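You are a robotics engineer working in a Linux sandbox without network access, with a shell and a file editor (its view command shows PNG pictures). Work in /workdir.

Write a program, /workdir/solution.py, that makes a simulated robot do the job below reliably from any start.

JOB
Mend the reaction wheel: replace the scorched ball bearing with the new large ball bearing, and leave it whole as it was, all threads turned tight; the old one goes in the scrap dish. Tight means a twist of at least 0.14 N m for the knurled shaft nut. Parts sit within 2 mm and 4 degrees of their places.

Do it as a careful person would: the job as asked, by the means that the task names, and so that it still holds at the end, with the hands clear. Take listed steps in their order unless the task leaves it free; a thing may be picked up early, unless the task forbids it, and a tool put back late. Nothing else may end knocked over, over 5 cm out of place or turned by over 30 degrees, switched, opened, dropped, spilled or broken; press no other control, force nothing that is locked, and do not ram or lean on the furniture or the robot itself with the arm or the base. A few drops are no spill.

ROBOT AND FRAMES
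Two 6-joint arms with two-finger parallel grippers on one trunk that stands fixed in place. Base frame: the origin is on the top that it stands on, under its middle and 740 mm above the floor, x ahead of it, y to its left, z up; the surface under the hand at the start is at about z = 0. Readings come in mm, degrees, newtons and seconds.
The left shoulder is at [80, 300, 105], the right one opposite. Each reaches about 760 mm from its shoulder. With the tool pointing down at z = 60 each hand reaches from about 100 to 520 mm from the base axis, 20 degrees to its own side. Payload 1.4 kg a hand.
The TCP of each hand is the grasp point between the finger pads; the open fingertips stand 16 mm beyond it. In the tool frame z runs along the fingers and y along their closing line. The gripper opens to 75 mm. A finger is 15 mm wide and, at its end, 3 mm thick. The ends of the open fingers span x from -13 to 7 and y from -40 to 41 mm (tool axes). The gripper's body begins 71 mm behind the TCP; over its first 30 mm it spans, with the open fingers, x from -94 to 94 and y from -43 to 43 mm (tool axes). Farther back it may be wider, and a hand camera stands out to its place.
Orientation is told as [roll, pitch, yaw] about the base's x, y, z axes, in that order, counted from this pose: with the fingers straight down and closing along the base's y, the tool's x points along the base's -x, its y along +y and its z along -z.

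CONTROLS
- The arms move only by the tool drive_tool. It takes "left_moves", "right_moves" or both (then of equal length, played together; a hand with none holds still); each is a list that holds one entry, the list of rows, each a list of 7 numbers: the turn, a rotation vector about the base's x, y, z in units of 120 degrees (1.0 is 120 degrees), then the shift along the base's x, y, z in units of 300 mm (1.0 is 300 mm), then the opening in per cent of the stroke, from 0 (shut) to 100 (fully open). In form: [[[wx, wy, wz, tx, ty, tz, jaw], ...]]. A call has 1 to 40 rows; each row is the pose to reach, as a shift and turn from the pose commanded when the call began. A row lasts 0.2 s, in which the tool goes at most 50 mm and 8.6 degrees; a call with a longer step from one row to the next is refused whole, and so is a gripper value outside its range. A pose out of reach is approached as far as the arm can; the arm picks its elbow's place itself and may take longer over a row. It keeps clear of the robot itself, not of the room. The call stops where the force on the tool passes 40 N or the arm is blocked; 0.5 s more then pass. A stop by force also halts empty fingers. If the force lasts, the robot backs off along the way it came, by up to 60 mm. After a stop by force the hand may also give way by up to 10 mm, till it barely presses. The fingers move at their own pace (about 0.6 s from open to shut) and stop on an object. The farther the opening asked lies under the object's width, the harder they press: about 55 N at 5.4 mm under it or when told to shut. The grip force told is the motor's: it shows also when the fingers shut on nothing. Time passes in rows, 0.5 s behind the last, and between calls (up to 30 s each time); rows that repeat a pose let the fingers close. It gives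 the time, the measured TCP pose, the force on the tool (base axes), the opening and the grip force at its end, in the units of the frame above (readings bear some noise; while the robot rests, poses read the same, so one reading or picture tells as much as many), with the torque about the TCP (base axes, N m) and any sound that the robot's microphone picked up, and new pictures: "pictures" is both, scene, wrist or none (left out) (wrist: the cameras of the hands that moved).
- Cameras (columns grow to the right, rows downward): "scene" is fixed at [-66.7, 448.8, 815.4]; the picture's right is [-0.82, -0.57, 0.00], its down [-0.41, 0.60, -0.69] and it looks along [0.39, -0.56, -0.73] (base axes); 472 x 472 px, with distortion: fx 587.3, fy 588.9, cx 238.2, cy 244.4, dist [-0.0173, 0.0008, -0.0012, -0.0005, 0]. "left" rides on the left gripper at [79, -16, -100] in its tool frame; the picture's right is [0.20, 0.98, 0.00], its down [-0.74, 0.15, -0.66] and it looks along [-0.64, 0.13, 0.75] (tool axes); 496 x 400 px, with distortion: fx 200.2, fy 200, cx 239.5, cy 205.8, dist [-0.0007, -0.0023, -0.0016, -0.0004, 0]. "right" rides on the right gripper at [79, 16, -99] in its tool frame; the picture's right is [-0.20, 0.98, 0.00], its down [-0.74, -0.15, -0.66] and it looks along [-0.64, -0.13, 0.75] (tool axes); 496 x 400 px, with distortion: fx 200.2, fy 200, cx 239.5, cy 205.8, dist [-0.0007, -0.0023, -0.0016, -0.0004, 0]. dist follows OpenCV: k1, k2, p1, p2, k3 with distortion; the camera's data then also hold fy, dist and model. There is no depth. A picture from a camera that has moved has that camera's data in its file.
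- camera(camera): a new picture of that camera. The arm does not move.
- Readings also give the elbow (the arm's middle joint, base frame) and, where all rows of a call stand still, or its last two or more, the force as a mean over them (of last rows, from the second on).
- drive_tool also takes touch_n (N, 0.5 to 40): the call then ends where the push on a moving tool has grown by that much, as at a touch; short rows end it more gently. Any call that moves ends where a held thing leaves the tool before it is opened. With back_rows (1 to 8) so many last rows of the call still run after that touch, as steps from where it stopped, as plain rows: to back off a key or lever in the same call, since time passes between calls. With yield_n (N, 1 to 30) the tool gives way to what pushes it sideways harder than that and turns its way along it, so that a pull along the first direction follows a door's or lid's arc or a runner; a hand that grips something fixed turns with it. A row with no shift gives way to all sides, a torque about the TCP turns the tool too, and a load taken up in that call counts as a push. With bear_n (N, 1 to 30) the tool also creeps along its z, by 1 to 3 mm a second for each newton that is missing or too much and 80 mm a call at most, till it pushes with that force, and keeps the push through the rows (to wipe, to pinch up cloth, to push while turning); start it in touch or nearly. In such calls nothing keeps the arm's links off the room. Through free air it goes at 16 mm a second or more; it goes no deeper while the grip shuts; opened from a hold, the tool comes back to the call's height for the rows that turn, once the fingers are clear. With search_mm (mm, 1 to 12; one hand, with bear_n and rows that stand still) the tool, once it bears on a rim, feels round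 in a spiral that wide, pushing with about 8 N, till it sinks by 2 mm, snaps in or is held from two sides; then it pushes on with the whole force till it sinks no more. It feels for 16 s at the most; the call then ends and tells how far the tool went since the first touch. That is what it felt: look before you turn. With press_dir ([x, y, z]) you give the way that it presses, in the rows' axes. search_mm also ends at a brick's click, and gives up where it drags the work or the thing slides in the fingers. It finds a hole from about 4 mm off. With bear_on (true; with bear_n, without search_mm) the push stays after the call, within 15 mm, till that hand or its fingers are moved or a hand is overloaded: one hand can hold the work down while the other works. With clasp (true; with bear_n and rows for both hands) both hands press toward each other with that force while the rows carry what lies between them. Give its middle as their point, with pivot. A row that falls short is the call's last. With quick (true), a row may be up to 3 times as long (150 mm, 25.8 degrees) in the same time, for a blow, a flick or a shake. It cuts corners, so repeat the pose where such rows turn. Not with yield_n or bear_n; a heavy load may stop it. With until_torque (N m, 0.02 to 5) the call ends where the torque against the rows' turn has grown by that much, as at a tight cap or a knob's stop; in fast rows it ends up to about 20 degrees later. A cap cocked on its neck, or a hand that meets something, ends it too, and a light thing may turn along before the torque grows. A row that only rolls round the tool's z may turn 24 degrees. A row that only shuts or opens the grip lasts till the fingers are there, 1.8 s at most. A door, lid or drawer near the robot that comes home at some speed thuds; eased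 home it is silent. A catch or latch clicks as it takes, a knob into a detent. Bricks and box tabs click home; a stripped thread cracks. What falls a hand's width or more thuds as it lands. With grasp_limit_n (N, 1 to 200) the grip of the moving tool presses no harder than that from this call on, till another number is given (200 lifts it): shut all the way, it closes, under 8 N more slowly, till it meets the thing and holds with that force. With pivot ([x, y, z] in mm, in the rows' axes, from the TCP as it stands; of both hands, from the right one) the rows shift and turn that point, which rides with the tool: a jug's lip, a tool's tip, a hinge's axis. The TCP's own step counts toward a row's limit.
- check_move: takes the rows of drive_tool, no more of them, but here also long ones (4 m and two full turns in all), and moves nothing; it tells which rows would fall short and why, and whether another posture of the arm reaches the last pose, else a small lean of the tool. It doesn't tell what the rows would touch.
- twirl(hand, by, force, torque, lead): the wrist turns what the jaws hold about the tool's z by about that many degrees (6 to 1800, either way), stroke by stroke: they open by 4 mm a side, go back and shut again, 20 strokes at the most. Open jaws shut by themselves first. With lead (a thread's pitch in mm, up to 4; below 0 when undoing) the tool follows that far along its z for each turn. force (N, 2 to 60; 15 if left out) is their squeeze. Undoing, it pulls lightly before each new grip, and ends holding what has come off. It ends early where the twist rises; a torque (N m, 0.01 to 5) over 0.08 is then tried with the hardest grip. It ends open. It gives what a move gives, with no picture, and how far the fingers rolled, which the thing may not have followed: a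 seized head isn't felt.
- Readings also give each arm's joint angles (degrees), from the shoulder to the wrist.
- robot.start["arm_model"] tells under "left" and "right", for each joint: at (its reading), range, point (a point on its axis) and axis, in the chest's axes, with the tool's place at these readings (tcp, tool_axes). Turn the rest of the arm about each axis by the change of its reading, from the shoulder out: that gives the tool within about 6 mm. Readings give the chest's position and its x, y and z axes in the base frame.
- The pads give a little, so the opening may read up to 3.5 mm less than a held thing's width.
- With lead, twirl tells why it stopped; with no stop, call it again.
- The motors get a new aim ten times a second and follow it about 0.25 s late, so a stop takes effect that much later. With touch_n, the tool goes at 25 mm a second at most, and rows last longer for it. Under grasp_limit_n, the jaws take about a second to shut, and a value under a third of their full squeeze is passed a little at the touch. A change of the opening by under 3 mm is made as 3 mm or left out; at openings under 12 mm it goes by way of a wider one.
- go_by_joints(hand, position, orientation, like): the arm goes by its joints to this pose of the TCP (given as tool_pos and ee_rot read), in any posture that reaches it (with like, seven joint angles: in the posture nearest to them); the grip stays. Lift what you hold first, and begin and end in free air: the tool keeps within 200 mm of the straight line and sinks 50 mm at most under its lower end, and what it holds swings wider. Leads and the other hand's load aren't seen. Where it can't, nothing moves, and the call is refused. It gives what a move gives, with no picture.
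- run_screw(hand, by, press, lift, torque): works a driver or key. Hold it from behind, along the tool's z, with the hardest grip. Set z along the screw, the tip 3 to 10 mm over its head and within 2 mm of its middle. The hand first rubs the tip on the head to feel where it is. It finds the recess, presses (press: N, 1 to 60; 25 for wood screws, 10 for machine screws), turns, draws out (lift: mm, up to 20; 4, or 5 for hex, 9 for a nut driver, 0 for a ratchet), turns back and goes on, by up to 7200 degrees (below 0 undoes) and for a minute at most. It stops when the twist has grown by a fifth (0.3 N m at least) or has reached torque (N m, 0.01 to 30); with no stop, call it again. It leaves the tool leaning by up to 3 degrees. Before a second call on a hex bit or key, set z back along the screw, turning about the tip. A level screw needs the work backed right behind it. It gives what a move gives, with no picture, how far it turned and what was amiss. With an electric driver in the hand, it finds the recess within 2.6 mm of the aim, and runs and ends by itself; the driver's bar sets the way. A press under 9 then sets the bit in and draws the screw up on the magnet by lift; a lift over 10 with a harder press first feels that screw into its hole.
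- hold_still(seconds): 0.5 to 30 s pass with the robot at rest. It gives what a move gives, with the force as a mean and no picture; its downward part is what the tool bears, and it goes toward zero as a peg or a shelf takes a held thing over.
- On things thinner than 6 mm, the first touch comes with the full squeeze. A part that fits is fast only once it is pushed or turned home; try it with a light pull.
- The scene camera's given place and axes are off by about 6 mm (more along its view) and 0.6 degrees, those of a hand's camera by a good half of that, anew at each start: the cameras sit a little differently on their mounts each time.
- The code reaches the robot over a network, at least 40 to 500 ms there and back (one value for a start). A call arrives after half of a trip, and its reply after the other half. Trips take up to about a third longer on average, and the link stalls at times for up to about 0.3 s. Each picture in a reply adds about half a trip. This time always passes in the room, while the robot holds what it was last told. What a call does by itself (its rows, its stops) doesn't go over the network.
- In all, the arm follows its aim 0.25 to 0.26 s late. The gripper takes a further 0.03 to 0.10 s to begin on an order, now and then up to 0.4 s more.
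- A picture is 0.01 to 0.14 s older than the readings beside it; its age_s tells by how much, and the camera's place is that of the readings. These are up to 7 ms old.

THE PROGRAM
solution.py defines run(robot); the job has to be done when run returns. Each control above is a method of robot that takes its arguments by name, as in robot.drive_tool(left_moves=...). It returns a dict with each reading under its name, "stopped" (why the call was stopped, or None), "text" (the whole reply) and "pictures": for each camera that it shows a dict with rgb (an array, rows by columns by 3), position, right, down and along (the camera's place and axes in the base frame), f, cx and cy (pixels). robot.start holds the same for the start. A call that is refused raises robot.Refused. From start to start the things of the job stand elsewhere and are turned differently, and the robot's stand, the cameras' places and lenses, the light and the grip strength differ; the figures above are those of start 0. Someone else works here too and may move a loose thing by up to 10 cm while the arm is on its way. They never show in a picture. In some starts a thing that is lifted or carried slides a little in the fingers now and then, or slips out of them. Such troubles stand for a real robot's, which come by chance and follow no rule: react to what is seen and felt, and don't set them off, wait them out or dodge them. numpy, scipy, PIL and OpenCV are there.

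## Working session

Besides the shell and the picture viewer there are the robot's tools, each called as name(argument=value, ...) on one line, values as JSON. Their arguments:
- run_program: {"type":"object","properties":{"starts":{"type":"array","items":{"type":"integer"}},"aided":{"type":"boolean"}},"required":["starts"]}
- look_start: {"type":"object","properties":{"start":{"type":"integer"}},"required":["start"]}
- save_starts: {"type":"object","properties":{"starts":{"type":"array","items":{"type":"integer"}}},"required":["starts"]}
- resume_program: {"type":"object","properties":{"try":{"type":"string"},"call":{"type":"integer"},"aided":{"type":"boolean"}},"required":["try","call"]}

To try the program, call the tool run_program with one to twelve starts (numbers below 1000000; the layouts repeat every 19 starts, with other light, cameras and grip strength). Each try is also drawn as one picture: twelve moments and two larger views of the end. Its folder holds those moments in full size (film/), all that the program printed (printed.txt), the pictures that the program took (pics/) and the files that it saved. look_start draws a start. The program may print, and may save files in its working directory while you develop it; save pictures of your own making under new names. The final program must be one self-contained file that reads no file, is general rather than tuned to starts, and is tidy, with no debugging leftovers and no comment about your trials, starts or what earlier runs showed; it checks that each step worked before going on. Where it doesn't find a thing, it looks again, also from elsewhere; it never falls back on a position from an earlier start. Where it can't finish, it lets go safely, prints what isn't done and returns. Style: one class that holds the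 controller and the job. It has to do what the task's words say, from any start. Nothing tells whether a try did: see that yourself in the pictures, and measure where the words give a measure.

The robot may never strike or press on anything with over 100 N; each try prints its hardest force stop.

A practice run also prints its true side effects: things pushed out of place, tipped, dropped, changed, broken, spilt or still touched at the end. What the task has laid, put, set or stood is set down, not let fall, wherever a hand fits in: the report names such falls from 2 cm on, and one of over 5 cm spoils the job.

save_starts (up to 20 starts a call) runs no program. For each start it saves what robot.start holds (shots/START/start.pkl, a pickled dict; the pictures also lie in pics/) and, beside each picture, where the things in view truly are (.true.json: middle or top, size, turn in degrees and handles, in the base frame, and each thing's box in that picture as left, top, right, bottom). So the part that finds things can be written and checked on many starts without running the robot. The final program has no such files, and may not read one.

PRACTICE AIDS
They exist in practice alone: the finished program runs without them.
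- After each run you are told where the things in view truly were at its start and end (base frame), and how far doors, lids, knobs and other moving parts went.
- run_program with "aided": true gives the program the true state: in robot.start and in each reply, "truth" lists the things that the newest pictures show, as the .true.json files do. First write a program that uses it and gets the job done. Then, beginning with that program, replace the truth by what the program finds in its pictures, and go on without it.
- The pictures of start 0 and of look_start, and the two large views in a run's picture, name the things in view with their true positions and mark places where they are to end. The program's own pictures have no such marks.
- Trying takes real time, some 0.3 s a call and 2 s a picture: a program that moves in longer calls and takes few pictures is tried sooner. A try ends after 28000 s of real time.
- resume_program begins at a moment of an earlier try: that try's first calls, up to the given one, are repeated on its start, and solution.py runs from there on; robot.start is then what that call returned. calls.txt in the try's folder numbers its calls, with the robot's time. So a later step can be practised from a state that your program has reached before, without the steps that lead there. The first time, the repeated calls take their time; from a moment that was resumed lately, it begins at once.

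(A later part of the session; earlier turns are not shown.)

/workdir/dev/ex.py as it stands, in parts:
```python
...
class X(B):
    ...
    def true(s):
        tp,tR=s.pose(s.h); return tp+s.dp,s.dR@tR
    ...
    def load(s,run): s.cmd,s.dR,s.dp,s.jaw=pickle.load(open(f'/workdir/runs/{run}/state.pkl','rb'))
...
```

```bash
cd /workdir/dev; cat kin.py vis.py base.py ex.py
```

```text
import numpy as np
from scipy.spatial.transform import Rotation as Rot
R0=np.diag([-1.,1.,-1.])
def rot(rpy): return Rot.from_euler('xyz',rpy,degrees=True).as_matrix()@R0
def rpy(R): return Rot.from_matrix(R@R0).as_euler('xyz',degrees=True)
def expm(w):
    t=np.linalg.norm(w)
    if t<1e-12: return np.eye(3)
    x,y,z=w/t; K=np.array([[0,-z,y],[z,0,-x],[-y,x,0]])
    return np.eye(3)+np.sin(t)*K+(1-np.cos(t))*K@K
def logm(R): return Rot.from_matrix(R).as_rotvec()
class Chain:
    def __init__(s,start,h):
        m=start['arm_model'][h]; c=np.array(start['chest position'],float); A=np.array(start['chest axes'],float).T
        s.idx=[i for i,a in enumerate(m['axis']) if np.linalg.norm(a)>.5]
        s.q0=np.array(m['at'])[s.idx]; s.rng=np.array(m['range'])[s.idx]
        s.pt=np.array(m['point'])[s.idx]@A.T+c; ax=np.array(m['axis'])[s.idx]@A.T; s.ax=ax/np.linalg.norm(ax,axis=1)[:,None]
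        s.tcp=A@np.array(m['tcp'])+c; s.R=Rot.from_matrix(A@np.array(m['tool_axes']).T).as_matrix()
    def fk(s,q,full=False):
        R=np.eye(3); t=np.zeros(3); P=[];A=[]
        for a,p,d in zip(s.ax,s.pt,np.radians(q-s.q0)):
            P.append(R@p+t); A.append(R@a)
            Q=expm(a*d); t=t+R@(p-Q@p); R=R@Q
        p=R@s.tcp+t
        if full: return p,R@s.R,np.array(P),np.array(A)
        return p,R@s.R
    def jac(s,q):
        p,R,P,A=s.fk(q,True)
        return np.vstack([np.cross(A,p-P).T,A.T])
    def ik(s,p,R,q=None):
        q=s.q0.copy() if q is None else np.array(q,float)
        for _ in range(40):
            a,B,P,A=s.fk(q,True); e=np.r_[p-a,200*logm(R@B.T)]
            if np.abs(e).max()<.01: break
            J=np.vstack([np.cross(A,a-P).T,200*A.T])
            d=np.degrees(np.linalg.solve(J.T@J+4*np.eye(6),J.T@e)); q=q+d*min(1,25/np.abs(d).max())
        return q,np.abs(e).max()
    def margin(s,q): return np.minimum(q-s.rng[:,0],s.rng[:,1]-q)
import numpy as np, cv2, pickle
from scipy import ndimage as ndi
from kin import *
class Cam:
    def __init__(s,pic):
        s.rgb=pic['rgb']; s.p=np.array(pic['position'],float)
        s.R=Rot.from_matrix(np.array([pic['right'],pic['down'],pic['along']],float).T).as_matrix()
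        s.f=np.array([pic['f'],pic.get('fy',pic['f'])]); s.c=np.array([pic['cx'],pic['cy']]); s.d=np.array(pic.get('dist',[0]*5),float)
    def pix(s,X):
        z=np.maximum(X[...,2],1e-3); x=X[...,0]/z; y=X[...,1]/z; r=np.minimum(x*x+y*y,4); k1,k2,p1,p2,k3=s.d
        g=1+r*(k1+r*(k2+r*k3))
        return np.stack([x*g+2*p1*x*y+p2*(r+2*x*x),y*g+p1*(r+2*y*y)+2*p2*x*y],-1)*s.f+s.c
    def proj(s,X,p=None,R=None):
        return s.pix((np.asarray(X,float)-(s.p if p is None else p))@(s.R if R is None else R))
    def ray(s,uv):
        uv=np.asarray(uv,float); n=(uv-s.c)/s.f; one=np.ones(n.shape[:-1]+(1,))
        for _ in range(5): n=n+(uv-s.pix(np.concatenate([n,one],-1)))/s.f
        return np.concatenate([n,one],-1)@s.R.T
    def ground(s,uv,z=0):
        d=s.ray(uv); return s.p+d*((z-s.p[2])/d[...,2:3])
def line(a,b,step=4.,trim=3.):
    a=np.array(a,float);b=np.array(b,float);L=np.linalg.norm(b-a);t=(b-a)/L
    s=np.linspace(trim,L-trim,max(2,int(L/step)))
    return a+s[:,None]*t,np.tile(t,(len(s),1))
def circle(r,z,n=72):
    a=np.arange(n)*2*np.pi/n
    return np.c_[r*np.cos(a),r*np.sin(a),np.full(n,float(z))],np.c_[-np.sin(a),np.cos(a),0*a]
def hidden(P,eye,prof):
    """prof: list of (z,r) discs of a solid of revolution"""
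    z,r=prof; d=eye-P
    t=(z[None,:]-P[:,2:3])/d[:,2:3]
    x=P[:,0:1]+t*d[:,0:1]; y=P[:,1:2]+t*d[:,1:2]
    return ((t>1e-4)&(t<1)&(x*x+y*y<r*r)).any(1)
def solid(*zr,grow=0):
    zr=np.array(zr,float); z=np.arange(zr[0,0],zr[-1,0]+.01,1.); return z,np.interp(z,zr[:,0],zr[:,1])+grow
def normals(cam,P,T,p,R):
    uv=cam.proj(P,p,R); t=cam.proj(P+.2*T,p,R)-uv; t/=np.linalg.norm(t,axis=1)[:,None]+1e-9
    return uv,np.c_[-t[:,1],t[:,0]],t
def edges(img,uv,n,t,reach):
    """rising edge along +n"""
    s=np.arange(-reach-3,reach+3.01,.5)
    v=0
    for k in(-1,0,1):
        g=uv[:,None]+s[None,:,None]*n[:,None]+k*t[:,None]
        v=v+cv2.remap(img,g[...,0].astype('f4'),g[...,1].astype('f4'),cv2.INTER_CUBIC,borderMode=cv2.BORDER_REPLICATE)/3
    g=ndi.gaussian_filter1d(v,1.5,axis=1,order=1)
    i=g[:,6:-6].argmax(1)+6; k=np.arange(len(i)); a,b,c=g[k,i-1],g[k,i],g[k,i+1]
    off=s[i]+.25*(a-c)/np.minimum(a-2*b+c,-1e-6)
    ok=(b>=a)&(b>=c)
    return off,v[k,i-5],v[k,i+5],ok
import numpy as np, pickle
from kin import *
np.set_printoptions(precision=2,suppress=True,linewidth=200)
class B:
    def __init__(s,robot):
        s.r=robot; s.last=robot.start; s.n=0; s.log=[('start',robot.start)]
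        s.cmd={h:[np.array(s.last[h+'_tool_pos'],float),rot(s.last[h+'_ee_rot'])] for h in('left','right')}
        s.jaw={h:100. if s.last[h+'_width']>73 else (0. if s.last[h+'_grip_force']>5 else s.last[h+'_width']/.75) for h in('left','right')}
        st=robot.start if 'arm_model' in robot.start else pickle.load(open('/workdir/shots/0/start.pkl','rb'))
        s.C={h:Chain(st,h) for h in('left','right')}
    def pose(s,h): return np.array(s.last[h+'_tool_pos'],float),rot(s.last[h+'_ee_rot'])
    def q(s,h): return np.array(s.last[h+'_joint angles'])[s.C[h].idx]
    def rec(s,o,tag=''):
        o=dict({k:v for k,v in s.last.items() if k.endswith(('pos','rot','angles','width'))},**o); s.last=o; s.log.append((tag,o))
        return o
    def save(s): pickle.dump(s.log,open('log.pkl','wb'))
    def show(s,h,tag=''):
        o=s.last; p=s.cmd[h][0]
        extra=[l for l in o['text'].split('\n') if not l.startswith(('left_','right_','clock','chest','left joints','right joints'))]
        print(len(s.log)-1,tag,h[0],'cmd',p.round(1),'got',o[h+'_tool_pos'],o[h+'_ee_rot'],'F',o.get(h+'_mean force',o[h+'_contact_force']),'T',o[h+'_ft_torque'],'w',o[h+'_width'],o[h+'_grip_force'],o['stopped'] or '',extra or '')
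    def move(s,h,p=None,R=None,jaw=None,step=25.,astep=6.,hold=0,tag='',**kw):
        p0,Ra=s.cmd[h]
        p=p0 if p is None else np.array(p,float); R=Ra if R is None else R
        if jaw is not None: s.jaw[h]=jaw
        w=Rot.from_matrix(R@Ra.T).as_rotvec(degrees=True); d=p-p0
        n=int(max(1,np.ceil(np.linalg.norm(d)/step),np.ceil(np.linalg.norm(w)/astep)))
        q=s.q(h)
        for k in range(1,n+1):
            q,e=s.C[h].ik(p0+d*k/n,expm(np.radians(w)*k/n)@Ra,q)
            if e>.1 or s.C[h].margin(q).min()<.8: print('UNREACHABLE',p,k,n,q); s.save(); raise SystemExit
        rows=[[*(w*k/n/120),*(d*k/n/300),s.jaw[h]] for k in range(1,n+1)]
        rows+=[rows[-1]]*hold
        o=s.r.drive_tool(**{h+'_moves':[[list(map(float,r)) for r in rows]]},**kw)
        s.cmd[h]=[p,R]
        s.rec(o,tag); s.show(h,tag)
        return o
    def rel(s,h,d,**kw): return s.move(h,s.cmd[h][0]+np.array(d,float),**kw)
def lean(p,a,yaw=0,h='left'):
    az=np.arctan2(p[1]-(300 if h=='left' else -300),p[0]-60)
    return expm(np.radians(a)*np.array([np.sin(az),-np.cos(az),0]))@rot([0,0,np.degrees(az)+yaw])
from base import *
from vis import *
COVER=solid((8,57),(50,57),(90,25),(91,15),(104,15),grow=3); OPEN=solid((8,56),(20,56),(45,47),(46,20),(79,15),grow=3)
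def jigmodel(eye):
    a,b,t,l0,l1,lw=75,80,8,61.5,72.3,60; out=[]
    c=np.array([[a,-b],[a,b],[-a,b],[-a,-b]],float)
    for i in range(4):
        p,q=c[i],c[(i+1)%4]; nrm=np.array([q[1]-p[1],p[0]-q[0]]); z=0 if nrm@(eye[:2]-p)>0 else t
        out.append(line([*p,z],[*q,z]))
    c=np.array([[-l0,-lw],[-l1,-lw],[-l1,lw],[-l0,lw]])
    for i in range(4): out.append(line([*c[i],t+.2],[*c[(i+1)%4],t+.2]))
    return np.vstack([o[0] for o in out]),np.vstack([o[1] for o in out])
def fitjig(c,p,R,cov=False):
    g=((c.rgb.astype('f4')/255)**2.2).mean(2); p0,Ri=p.copy(),R.copy(); x=np.zeros(6)
    for reach in (10,6,3,2,2):
        P,T=jigmodel(p); uv,n,t=normals(c,P,T,p,R); off,lo,hi,ok=edges(g,uv,n,t,reach)
        ok&=(lo<.06*hi)&(hi>.1)&~hidden(P,p,COVER if cov else OPEN)&(uv>4).all(1)&(uv<[492,396]).all(1)
        e=(uv+off[:,None]*n)[ok]; n=n[ok]; P=P[ok]
        f=lambda x:((c.proj(P,p0+x[:3],expm(np.radians(x[3:]))@Ri)-e)*n).sum(1)
        for _ in range(5):
            r=f(x); J=np.array([(f(x+1e-3*d)-r)/1e-3 for d in np.eye(6)]).T; w=1/(1+(r/(.15*reach))**2); L=np.diag([.002]*3+[.02]*3)
            x=x-np.linalg.solve(J.T@(J*w[:,None])+L,J.T@(w*r)+L@x)
        p=p0+x[:3]; R=expm(np.radians(x[3:]))@Ri
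    return p,R,(np.abs(r)<.4).sum(),np.median(np.abs(r))
class X(B):
    O=np.array([270,80,0.]); dR=expm(np.radians([2.85,.7,.3])); dp=np.array([5.7,5.,-.7]); dm=np.array([-3,-1.5,-2.2]); h='left'
    band=np.array([.28,.7,.55,.28,.35,.5])
    def look(s,cov=False,new=True):
        if new: s.rec(s.r.camera(camera=s.h),'look')
        c=Cam(s.last['pictures'][s.h]); tp,tR=s.pose(s.h)
        p,R,n,m=fitjig(c,tp+s.dp+s.dR@(c.p-tp+tR@s.dm)-s.O,s.dR@c.R,cov)
        if n>60:
            s.dR=R@c.R.T; s.dp=p+s.O-s.dR@(c.p-tp+tR@s.dm)-tp
        print('   look n',n,'res %.2f'%m,'true tcp',tp+s.dp-s.O,'rpy',rpy(s.dR@tR),'dp',s.dp,np.degrees(logm(s.dR)))
    def true(s):
        tp,tR=s.pose(s.h); return tp+s.dp,s.dR@tR
    def go(s,p,R,n=2,**kw):
        h=s.h; C=s.C[h]; pr=np.array(p,float)-s.dp; Rr=s.dR.T@R
        qt=C.ik(pr,Rr,s.q(h))[0]
        for k in range(n):
            q=C.ik(*s.pose(h),s.q(h))[0]; d=qt-q
            if k==0: qc=qt+s.band*np.sign(d)*(np.abs(d)>.08)
            else:
                same=np.sign(qc-q)==np.sign(d)
                qc=np.where(np.abs(d)<.06,qc,np.where(same&(np.abs(qc-q)>.7*s.band),qc+d,qt+s.band*np.sign(d)))
            s.move(h,*C.fk(qc),**kw); print('     err',s.pose(h)[0]-pr,C.ik(*s.pose(h),s.q(h))[0]-qt)
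            if np.linalg.norm(s.pose(h)[0]-pr)<.6: break
    def store(s): s.save(); pickle.dump((s.cmd,s.dR,s.dp,s.jaw),open('state.pkl','wb'))
    def load(s,run): s.cmd,s.dR,s.dp,s.jaw=pickle.load(open(f'/workdir/runs/{run}/state.pkl','rb'))
    def truth(s):
        for t in s.last.get('truth',[]):
            if 'centre' in t and t['name'][:4] not in('leaf','scra'): print('     ',t['name'],t['centre'],t.get('size'),'yaw',t.get('yaw'),'tilt',t.get('tilt'),t.get('foot_top_z'))
    def path(s,poses,jaw=None,hold=0,tag='',**kw):
        h=s.h; p0,Ra=s.cmd[h]
        if jaw is not None: s.jaw[h]=jaw
        rows=[[*map(float,np.degrees(logm(R@Ra.T))/120),*map(float,(p-p0)/300),float(s.jaw[h])] for p,R in poses]; rows+=[rows[-1]]*hold
        o=s.r.drive_tool(**{h+'_moves':[rows]},**kw); s.cmd[h]=list(poses[-1]); s.rec(o,tag); s.show(h,tag); return o
    def turn(s,z0,z1,y0,y1,step=15,**kw):
        n=int(np.ceil(abs(y1-y0)/step))
        return s.path([(s.O+[0,0,z0+(z1-z0)*k/n]-s.dp,s.dR.T@lean(s.O,0,y0+(y1-y0)*k/n)) for k in range(1,n+1)],**kw)
    def up(s,dz,**kw): return s.rel(s.h,[0,0,dz],**kw)
    def grab(s,z,jaw,y=0,above=25):
        O=s.O; R=lean(O,0,y)
        s.go(O+[0,0,z+above],R,n=1,jaw=jaw); s.look()
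        s.go(O+[0,0,z],R,n=2); s.look()
        s.move(s.h,jaw=0); s.look()
    def park(s,xy,zc,zt,jaw):
        p=np.array([*xy,zc]); s.go(p,lean(p,0),n=1,step=40)
        p[2]=zt+8; s.go(p,lean(p,0),n=1)
        s.up(-14,step=4,hold=2); s.move(s.h,jaw=jaw); s.up(zc-zt+6,pictures='wrist'); s.truth()
```

```bash
cd /workdir/dev; cat fingers.py ba.py mont.py; cat ../solution.py
```

```text
import sys; sys.path.insert(0,'dev')
from vis import *
from scipy.optimize import least_squares
np.set_printoptions(precision=2,suppress=True,linewidth=200)
V=[];grp={}
def add(o,h,key):
    c=Cam(o['pictures'][h]); p=np.array(o[h+'_tool_pos']); R=rot(o[h+'_ee_rot']); sg=1 if h=='left' else -1
    c.R=R.T@c.R; c.p=np.array([79,-16.*sg,-99]); g=((c.rgb.astype('f4')/255)**2.2).mean(2)
    V.append((c,o[h+'_width'],grp.setdefault((key,h),len(grp)),g))
for s in range(19):
    st=pickle.load(open(f'shots/{s}/start.pkl','rb'))
    for h in('left','right'): add(st,h,s)
L=pickle.load(open('runs/011_start0/log.pkl','rb'))
for t,o in L[1:]:
    if 'left' in o.get('pictures',{}) and o['left_width']>42: add(o,'left',0)
L=pickle.load(open('runs/010_start0/log.pkl','rb'))
for t,o in L[1:]:
    if 'left' in o.get('pictures',{}) and 41.4<o['left_width']<50: add(o,'left',0)
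def model(x,w):
    v=np.array([[x[0],0,-20],[x[1],0,16],[7,0,16],[7,x[2],16],[7,x[3],x[4]],[7,x[5],-50]]); P=[];T=[]
    for sg in(1,-1):
        u=(v+[0,w/2,0])*[1,sg,1]
        for i,s in enumerate([np.linspace(.1,.9,12),np.linspace(.3,.7,3),[.5,.5,.5],np.linspace(.15,.85,8),np.linspace(.1,.6,8)]):
            d=u[i+1]-u[i]; P.append(u[i]+np.array(s)[:,None]*d); T.append(np.tile(-sg*d/np.linalg.norm(d),(len(s),1)))
    return np.vstack(P),np.vstack(T)
x=np.r_[-32,-5.5,2.7,7.7,-11,24,0,0,0,0,0,np.zeros(3*len(grp))]
from scipy.signal import fftconvolve
for c,w,k,g in V[:38]:
    best=None; P,T=model(x,w); lg=np.log(ndi.gaussian_filter(g,1)+.02)
    for a in np.arange(-8,8.1,1):
      for b in np.arange(-8,8.1,1):
        d=c.R@[a,b,0]; uv,n,t=normals(c,P,T,c.p+d,c.R)
        f=lambda u:ndi.map_coordinates(lg,u.T[::-1],order=1)
        sc=np.minimum(f(uv+1.5*n)-f(uv-1.5*n),1.5).sum()
        if best is None or sc>best[0]: best=(sc,d)
    x[11+3*k:14+3*k]=best[1]
for reach in(4,3,2,1.5):
    D=[]
    for c,w,k,g in V:
        P,T=model(x,w); uv,n,t=normals(c,P,T,c.p+x[11+3*k:14+3*k],c.R); off,lo,hi,ok=edges(g,uv,n,.5*t,reach); ok&=(lo<.35*hi)&(hi>.12)
        D.append((ok,uv+off[:,None]*n,n))
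    def res(x):
        r=[(((c.proj(model(x,w)[0],c.p+x[11+3*k:14+3*k])-e)*n).sum(1))[ok] for (c,w,k,g),(ok,e,n) in zip(V,D)]
        return np.concatenate(r+[x[11:]/3*.05,x[6:11]])
    s=least_squares(res,x,loss='cauchy',f_scale=.15*reach,max_nfev=12); x=s.x
    print(reach,x[:11],np.median(np.abs(s.fun)),len(s.fun))
print('per view',[round(float(np.median(np.abs(((c.proj(model(x,w)[0],c.p+x[11+3*k:14+3*k])-e)*n).sum(1)[ok]))),2) for (c,w,k,g),(ok,e,n) in zip(V,D) if ok.any()]);m=x[11:].reshape(-1,3); print(m[0::2].T,m[1::2].T,m[0::2].mean(0),m[1::2].mean(0),m.std(0),sep='\n')
c,w,k,g=V[0]; im=cv2.resize(c.rgb,None,fx=5,fy=5,interpolation=cv2.INTER_CUBIC)
for u in c.proj(model(x,w)[0],c.p+m[0]): cv2.circle(im,tuple((u*5+2).round().astype(int).tolist()),2,(255,0,0),-1)
cv2.imwrite('/tmp/a.png',im[750:1300,550:1900,::-1])
import sys; sys.path.insert(0,'dev')
from vis import *
from scipy.optimize import least_squares
np.set_printoptions(precision=2,suppress=True,linewidth=200)
gam=float(sys.argv[1])
V=[]
for run,ks,cov in (('003_start0',[2,75,76,77,78,82,83],1),('004_start0',[2,13,14,15,16,17,18,19],0)):
    L=pickle.load(open(f'runs/{run}/log.pkl','rb'))
    for k in ks:
        if 'left' in L[k][1]['pictures']: V.append((Cam(L[k][1]['pictures']['left']),cov,L[k][1]))
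COVER=solid((8,57),(50,57),(90,25),(91,15),(104,15),grow=3); OPEN=solid((8,56),(20,56),(45,47),(46,20),(79,15),grow=3)
def model(x,eye):
    a,b,t,l0,l1,lw,ro,ri,zr,rn=x[:10]; out=[]
    c=np.array([[a,-b],[a,b],[-a,b],[-a,-b]])
    for i in range(4):
        p,q=c[i],c[(i+1)%4]; nrm=np.array([q[1]-p[1],p[0]-q[0]]); z=0 if nrm@(eye[:2]-p)>0 else t
        s=np.linspace(.04,.96,40)[:,None]; out.append((np.c_[p+s*(q-p),np.full(40,z)],np.tile(np.r_[q-p,0]/np.linalg.norm(q-p),(40,1)),0))
    c=np.array([[-l0,-lw],[-l1,-lw],[-l1,lw],[-l0,lw]])
    for i in range(4):
        p,q=c[i],c[(i+1)%4]; n=30 if i%2 else 4; s=np.linspace(*((.04,.96) if i%2 else (.3,.7)),n)[:,None]
        out.append((np.c_[p+s*(q-p),np.full(n,t+.2)],np.tile(np.r_[q-p,0]/np.linalg.norm(q-p),(n,1)),0))
    P,T=circle(ri,zr); out.append((P,T,1))
    P,T=circle(ro,zr); out.append((P,-T,2))
    P,T=circle(4,79,16); out.append((P,T,3))
    return np.vstack([o[0] for o in out]),np.vstack([o[1] for o in out]),np.concatenate([np.full(len(o[0]),o[2]) for o in out])
O=np.array([270,80,0.])
x=np.r_[75,80,8,62,73,60,47,38,43,14,0,np.tile([5,2,1,2.9,.8,.2],len(V))]
def pose(x,i): y=x[11+6*i:17+6*i]; return V[i][0].p+y[:3]-O,expm(np.radians(y[3:]))@V[i][0].R
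for reach in (8,5,3,2,2):
    D=[]
    for i,(c,cov,o) in enumerate(V):
        p,R=pose(x,i); P,T,kind=model(x,p); uv,n,t=normals(c,P,T,p,R)
        f=(c.rgb.astype('f4')/255)**gam; g=f.mean(2); y=f[...,0]-f[...,2]
        off,lo,hi,ok=edges(g,uv,n,t,reach); o2,lo2,hi2,ok2=edges(y,uv,n,t,reach)
        ok&=np.where(kind==0,(lo<.27**gam*hi)&(hi>.45**gam)&~hidden(P,p,COVER if cov else OPEN),(kind==3)&(not cov)&(reach<4)&(hi>lo*1.2))
        br=(kind==1)|(kind==2); ok2&=br&(not cov)&(hi2-lo2>.04)&(reach<6)&((P[:,:2]@p[:2]>0)==(kind==1))&~hidden(P,p,solid((44,21),(56,21),(79,15)))
        off=np.where(br,o2,off); ok=np.where(br,ok2,ok)&(uv>4).all(1)&(uv<[492,396]).all(1)
        D.append((ok,uv+off[:,None]*n,n,p,kind))
    def res(x):
        r=[]
        for i,(ok,e,n,p0,kind) in enumerate(D):
            P=model(x,p0)[0]; r.append((((V[i][0].proj(P,*pose(x,i))-e)*n).sum(1)+x[10]*(kind==0))[ok])
        return np.concatenate(r+[[(x[1]-80)*100,(x[9]-14)]])
    s=least_squares(res,x,loss='cauchy',f_scale=.15*reach,max_nfev=15); x=s.x
    print(reach,x[:11],np.median(np.abs(s.fun)),len(s.fun))
for i,(c,cov,o) in enumerate(V):
    p,R=pose(x,i); tp=np.array(o['left_tool_pos']); dR=R@c.R.T
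    print(x[11+6*i:17+6*i],'tcp err',p+O+dR@(tp-c.p)-tp,o['left_joint angles'],D[i][0].sum())
pickle.dump([(V[i][2],pose(x,i)[0]+O,pose(x,i)[1]) for i in range(len(V))],open('/tmp/poses0.pkl','wb'))
import sys
from PIL import Image, ImageDraw
# usage: mont.py out cols scale [crop=x0,y0,x1,y1] files...
out,cols,sc=sys.argv[1],int(sys.argv[2]),float(sys.argv[3]); fs=sys.argv[4:]; crop=None; flip=False
if fs[0]=='flip': flip=True; fs=fs[1:]
if fs[0].startswith('crop='): crop=tuple(map(int,fs[0][5:].split(','))); fs=fs[1:]
ims=[]
for f in fs:
    im=Image.open(f).convert('RGB')
    if crop: im=im.crop(crop)
    if flip: im=im.rotate(180)
    im=im.resize((int(im.width*sc),int(im.height*sc)),Image.LANCZOS)
    ImageDraw.Draw(im).text((3,3),'/'.join(f.split('/')[-3:]).replace('/pics','').replace('.png',''),fill=(255,255,0)); ims.append(im)
w=max(i.width for i in ims);h=max(i.height for i in ims)
W=Image.new('RGB',(w*min(cols,len(ims)),h*((len(ims)+cols-1)//cols)))
for k,i in enumerate(ims): W.paste(i,(w*(k%cols),h*(k//cols)))
W.save(out)
import sys; sys.path.insert(0,'/workdir/dev')
from ex import *
def run(robot):
    b=X(robot); h='left'; O=b.O; b.load('008_start0')
    b.rec(robot.hold_still(seconds=.5))
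    b.turn(122,122,88,0,step=8)
    b.grab(90,55)
    b.up(35,step=7); b.park((210,210),115,18,60)
    b.grab(55,75,above=50)
    for k in range(6): b.up(8,step=4,hold=2); b.look(); b.truth()
    b.up(40,step=10,hold=2); b.look(); b.truth()
    b.park((130,130),120,28,75)
    for p,a,y in [([270,80,110],0,0),([270,80,95],0,60),([270,80,95],30,0),([240,110,60],35,0)]:
        o=b.go(p,lean(p,a,y),n=1); b.look()
    b.go([270,80,110],lean(O,0),n=1); b.look()
    b.truth()
    b.store()
```

View /workdir/start0/pics/000_scene.png

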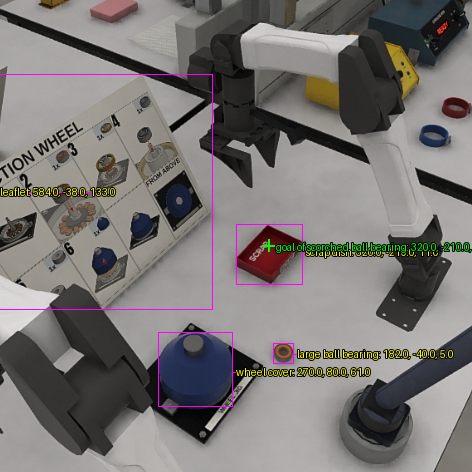

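```bash
cd /workdir; python3 dev/mont.py /tmp/m.png 5 0.75 $(for i in $(seq 0 18); do ls shots/$i/pics/*scene.png; done); ls shots/0/pics runs/011_start0 runs/011_start0/pics; cat shots/0/pics/*scene.true.json | head -120
```

```text
runs/011_start0:
calls.txt
film
film.png
log.pkl
pics
printed.txt
solution.py
state.pkl

runs/011_start0/pics:
183_left.json
183_left.png
187_left.json
187_left.png
190_left.json
190_left.png
192_left.json
192_left.png
199_left.json
199_left.png
201_left.json
201_left.png
205_left.json
205_left.png
207_left.json
207_left.png
209_left.json
209_left.png
211_left.json
211_left.png
213_left.json
213_left.png
215_left.json
215_left.png
217_left.json
217_left.png
220_left.json
220_left.png
222_left.json
222_left.png
227_left.json
227_left.png
229_left.json
229_left.png
232_left.json
232_left.png
234_left.json
234_left.png
236_left.json
236_left.png
238_left.json
238_left.png

shots/0/pics:
000_left.json
000_left.png
000_left.true.json
000_right.json
000_right.png
000_right.true.json
000_scene.json
000_scene.png
000_scene.true.json
{"time_s": 0.0, "things": [{"name": "large ball bearing", "centre": [182.0, -40.0, 5.0], "size": [32.0, 32.0, 10.0], "yaw": 69.0, "tilt": 0, "foot_top_z": [0.0, 10.0], "box": [273, 343, 293, 363]}, {"name": "wheel cover", "centre": [270.0, 80.0, 61.0], "size": [113.0, 113.0, 86.0], "yaw": -90.0, "tilt": 0, "foot_top_z": [18.0, 104.0], "box": [158, 332, 232, 406]}, {"name": "scrap dish inside", "top": [320.0, -210.0, 4.0], "size": [100.0, 70.0], "yaw": -90.0}, {"name": "scrap dish", "centre": [320.0, -210.0, 11.0], "size": [110.0, 80.0, 22.0], "yaw": -90.0, "tilt": 0, "foot_top_z": [0.0, 22.0], "box": [236, 224, 302, 284]}, {"name": "leaflet", "centre": [584.0, -38.0, 133.0], "size": [420.0, 193.0, 265.0], "yaw": -91.0,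 "tilt": 0, "foot_top_z": [0.0, 265.0], "box": [-7, 74, 212, 309]}]}
```

View /tmp/m.png

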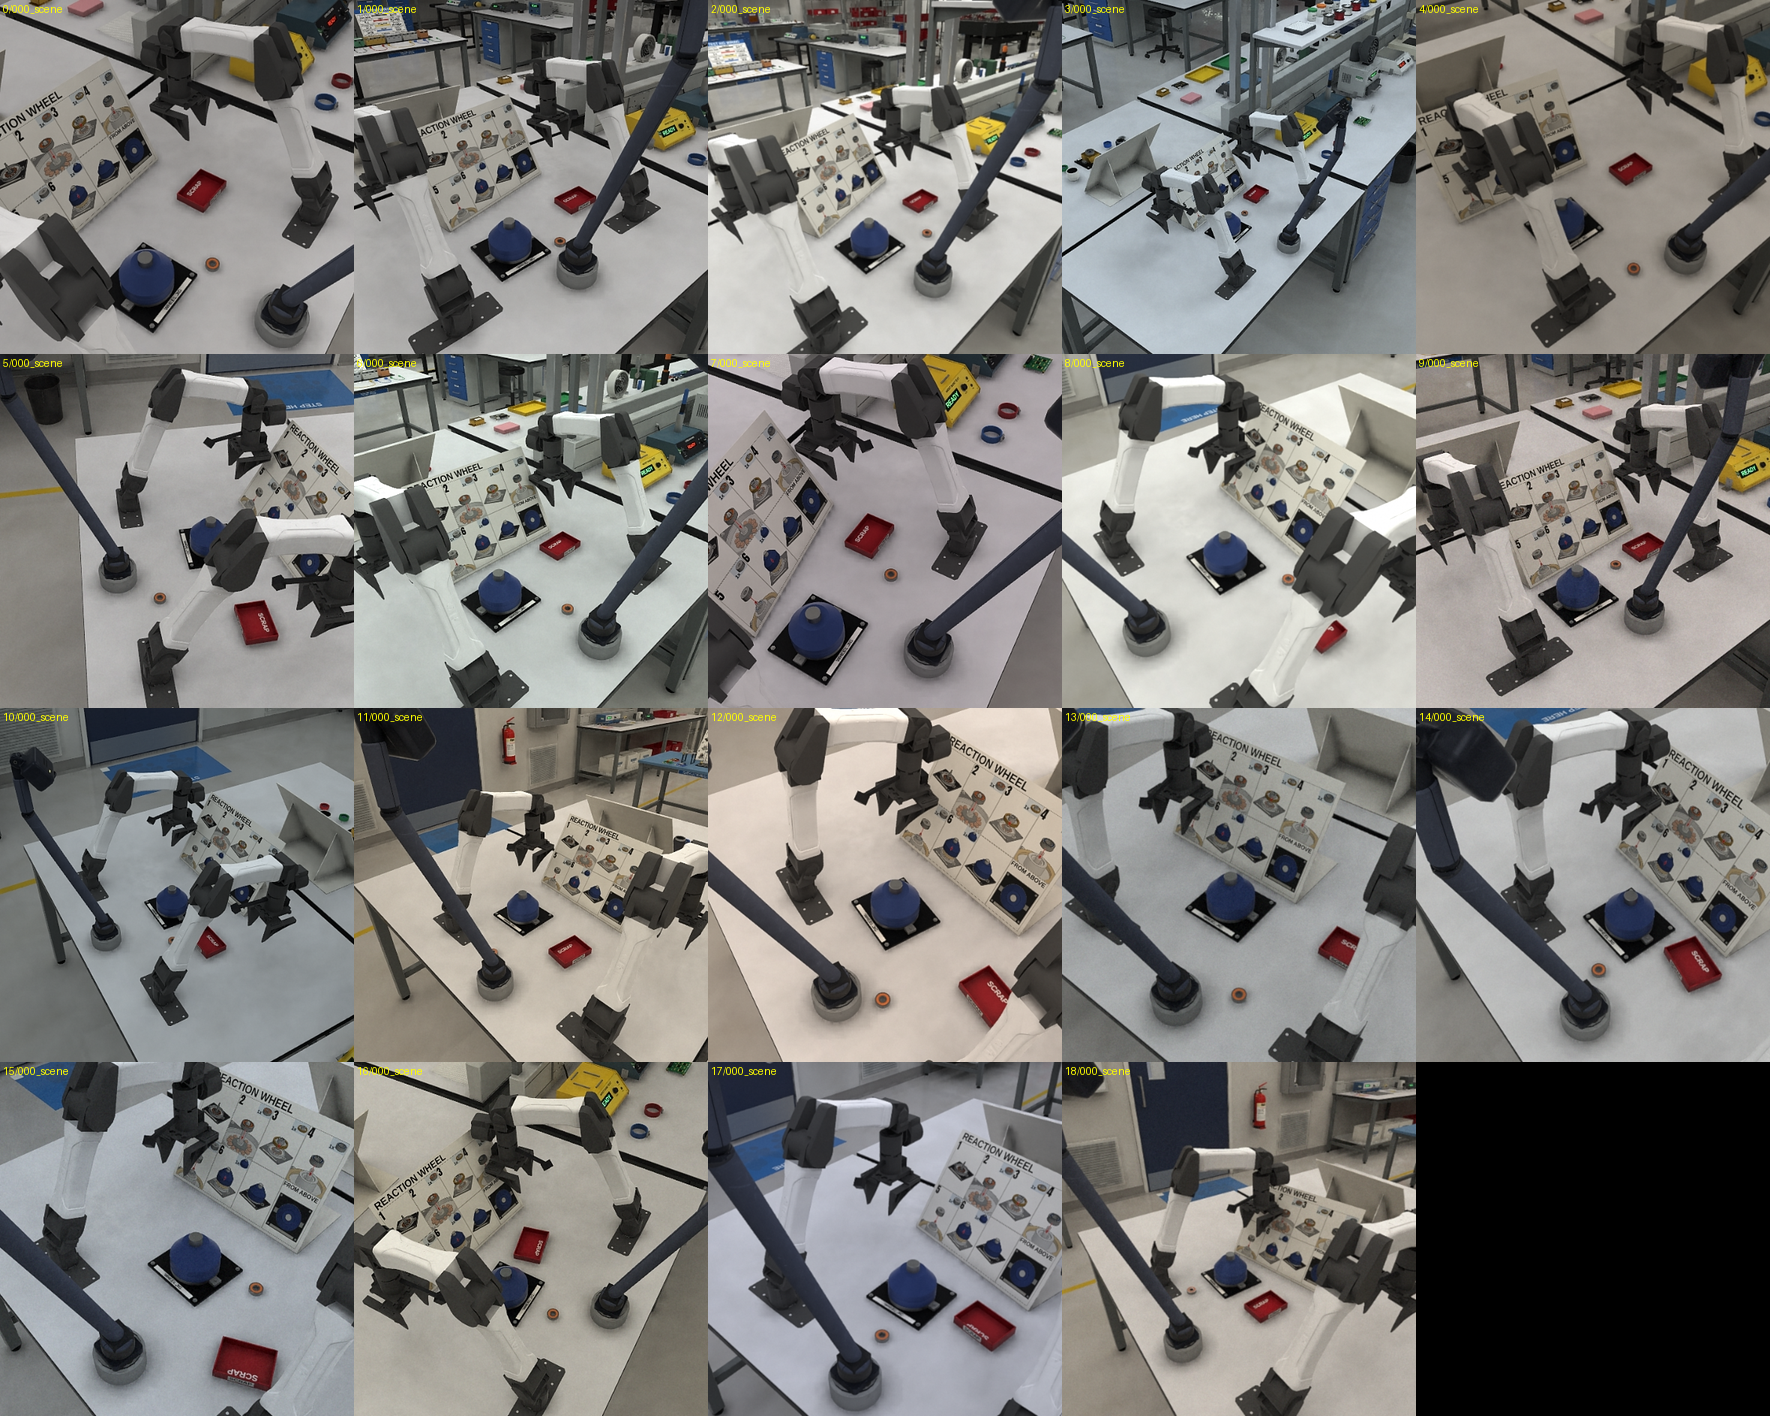

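```bash
cd /workdir; python3 - <<'E'
import json,glob,numpy as np,pickle
for s in range(19):
    T={}
    for f in glob.glob(f'shots/{s}/pics/*.true.json'):
        for t in json.load(open(f))['things']: T[t['name']]=t
    g=lambda n:(np.round(T[n]['centre'][:2]).astype(int).tolist(),T[n]['yaw']) if n in T else None
    st=pickle.load(open(f'shots/{s}/start.pkl','rb'))
    b=g('large ball bearing'); d=g('scrap dish'); w=g('wheel cover')
    r=lambda x,y0: int(np.hypot(x[0][0]-60,x[0][1]-y0)) if x else None
    print(s,'W',w,r(w,300),r(w,-300),'B',b,r(b,300),r(b,-300),'D',d,r(d,300),r(d,-300),'L',g('leaflet'),st['left_tool_pos'],st['right_tool_pos'], [n for n in T if n not in('large ball bearing','scrap dish','wheel cover','leaflet','scrap dish inside')])
E
python3 dev/mont.py /tmp/m.png 3 1.2 flip runs/011_start0/pics/{187,201,205,229,232,234,236,238,222}_left.png
```

```text
0 W ([270, 80], -90.0) 304 434 B ([182, -40], 69.0) 361 287 D ([320, -210], -90.0) 572 275 L ([584, -38], -91.0) [398.1, 294.4, 112.4] [398.4, -294.6, 119.0] []
1 W ([170, 80], -90.0) 245 395 B ([108, -43], 98.0) 346 261 D ([220, -210], -90.0) 534 183 L ([474, -15], -78.0) [398.3, 295.0, 106.4] [398.5, -295.3, 130.2] []
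2 W ([220, 30], -90.0) 313 366 B ([137, -141], -111.0) 447 176 D ([270, -260], -90.0) 598 213 L ([510, -56], -74.0) [391.4, 294.8, 113.7] [397.9, -294.6, 119.6] []
3 W ([270, 80], -90.0) 304 434 B ([280, -59], 163.0) 421 326 D ([320, -210], -90.0) 572 275 L ([489, -29], -88.0) [395.3, 295.1, 113.7] [396.3, -294.8, 120.5] []
4 W ([270, 180], -90.0) 241 523 B ([53, 124], -17.0) 176 424 D ([320, -110], -90.0) 485 322 L ([539, 178], -94.0) [396.7, 295.1, 112.5] [397.0, -295.2, 119.0] ['metal wrist band', 'wrist band tester test button']
5 W ([270, 80], -90.0) 304 434 B ([99, -89], 141.0) 390 214 D ([320, -210], -90.0) 572 275 L ([539, 74], -80.0) [393.4, 294.6, 113.2] [399.1, -294.9, 118.9] []
6 W ([270, 80], -90.0) 304 434 B ([121, -24], 176.0) 329 282 D ([320, -210], -90.0) 572 275 L ([506, -50], -92.0) [397.3, 295.3, 113.5] [396.8, -295.3, 120.0] []
7 W ([220, 80], -90.0) 272 412 B ([165, -135], 97.0) 447 195 D ([270, -210], -90.0) 551 228 L ([470, -38], -79.0) [392.4, 294.9, 113.8] [396.8, -294.9, 119.8] []
8 W ([270, 80], -90.0) 304 434 B ([361, -66], 98.0) 473 381 D ([320, -210], -90.0) 572 275 L ([539, 156], -91.0) [396.8, 295.2, 112.6] [396.8, -295.3, 119.3] []
9 W ([170, 80], -90.0) 245 395 B ([212, -89], -63.0) 417 260 D ([220, -210], -90.0) 534 183 L ([395, -40], -84.0) [396.4, 295.1, 118.1] [305.0, -295.3, 124.0] []
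10 W ([270, 30], -90.0) 342 391 B ([194, -114], 148.0) 435 229 D ([292, -178], -87.0) 531 262 L ([556, 86], -85.0) [397.5, 295.0, 112.9] [398.1, -294.9, 119.0] []
11 W ([270, 180], -90.0) 241 523 B ([73, 106], 106.0) 194 406 D ([247, -61], -8.0) 406 303 L ([555, 79], -95.0) [395.8, 295.2, 116.0] [394.7, -295.8, 123.1] []
12 W ([220, 130], -90.0) 233 458 B ([78, -52], -161.0) 352 248 D ([270, -160], -90.0) 505 252 L ([489, 147], -82.0) [305.1, 296.1, 125.8] [396.3, -295.6, 118.7] []
13 W ([270, 80], -90.0) 304 434 B ([89, -87], -97.0) 388 214 D ([320, -210], -90.0) 572 275 L ([476, 170], -92.0) [305.7, 295.4, 126.6] [397.3, -295.5, 119.2] []
14 W ([220, 130], -90.0) 233 458 B ([86, 70], 171.0) 231 370 D ([257, -41], -104.0) 393 325 L ([438, 131], -93.0) [300.4, 296.1, 145.6] [397.8, -295.2, 119.5] []
15 W ([270, 80], -90.0) 304 434 B ([326, -56], -127.0) 444 360 D ([173, -166], 121.0) 479 175 L ([562, 165], -87.0) [396.5, 294.8, 113.4] [398.2, -295.4, 119.4] []
16 W ([270, 80], -90.0) 304 434 B ([128, 80], 132.0) 230 386 D ([291, -94], 104.0) 456 309 L ([519, -31], -99.0) [396.2, 295.7, 113.0] [387.5, -221.1, 119.5] []
17 W ([270, 80], -90.0) 304 434 B ([129, 48], 164.0) 261 354 D ([298, -102], 81.0) 467 309 L ([550, 29], -103.0) [392.8, 295.1, 114.2] [397.3, -295.6, 119.2] []
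18 W ([270, 180], -90.0) 241 523 B ([126, 196], -130.0) 123 500 D ([276, -7], 2.0) 375 364 L ([512, 130], -78.0) [385.4, 221.5, 146.5] [398.6, -294.9, 123.4] []
```

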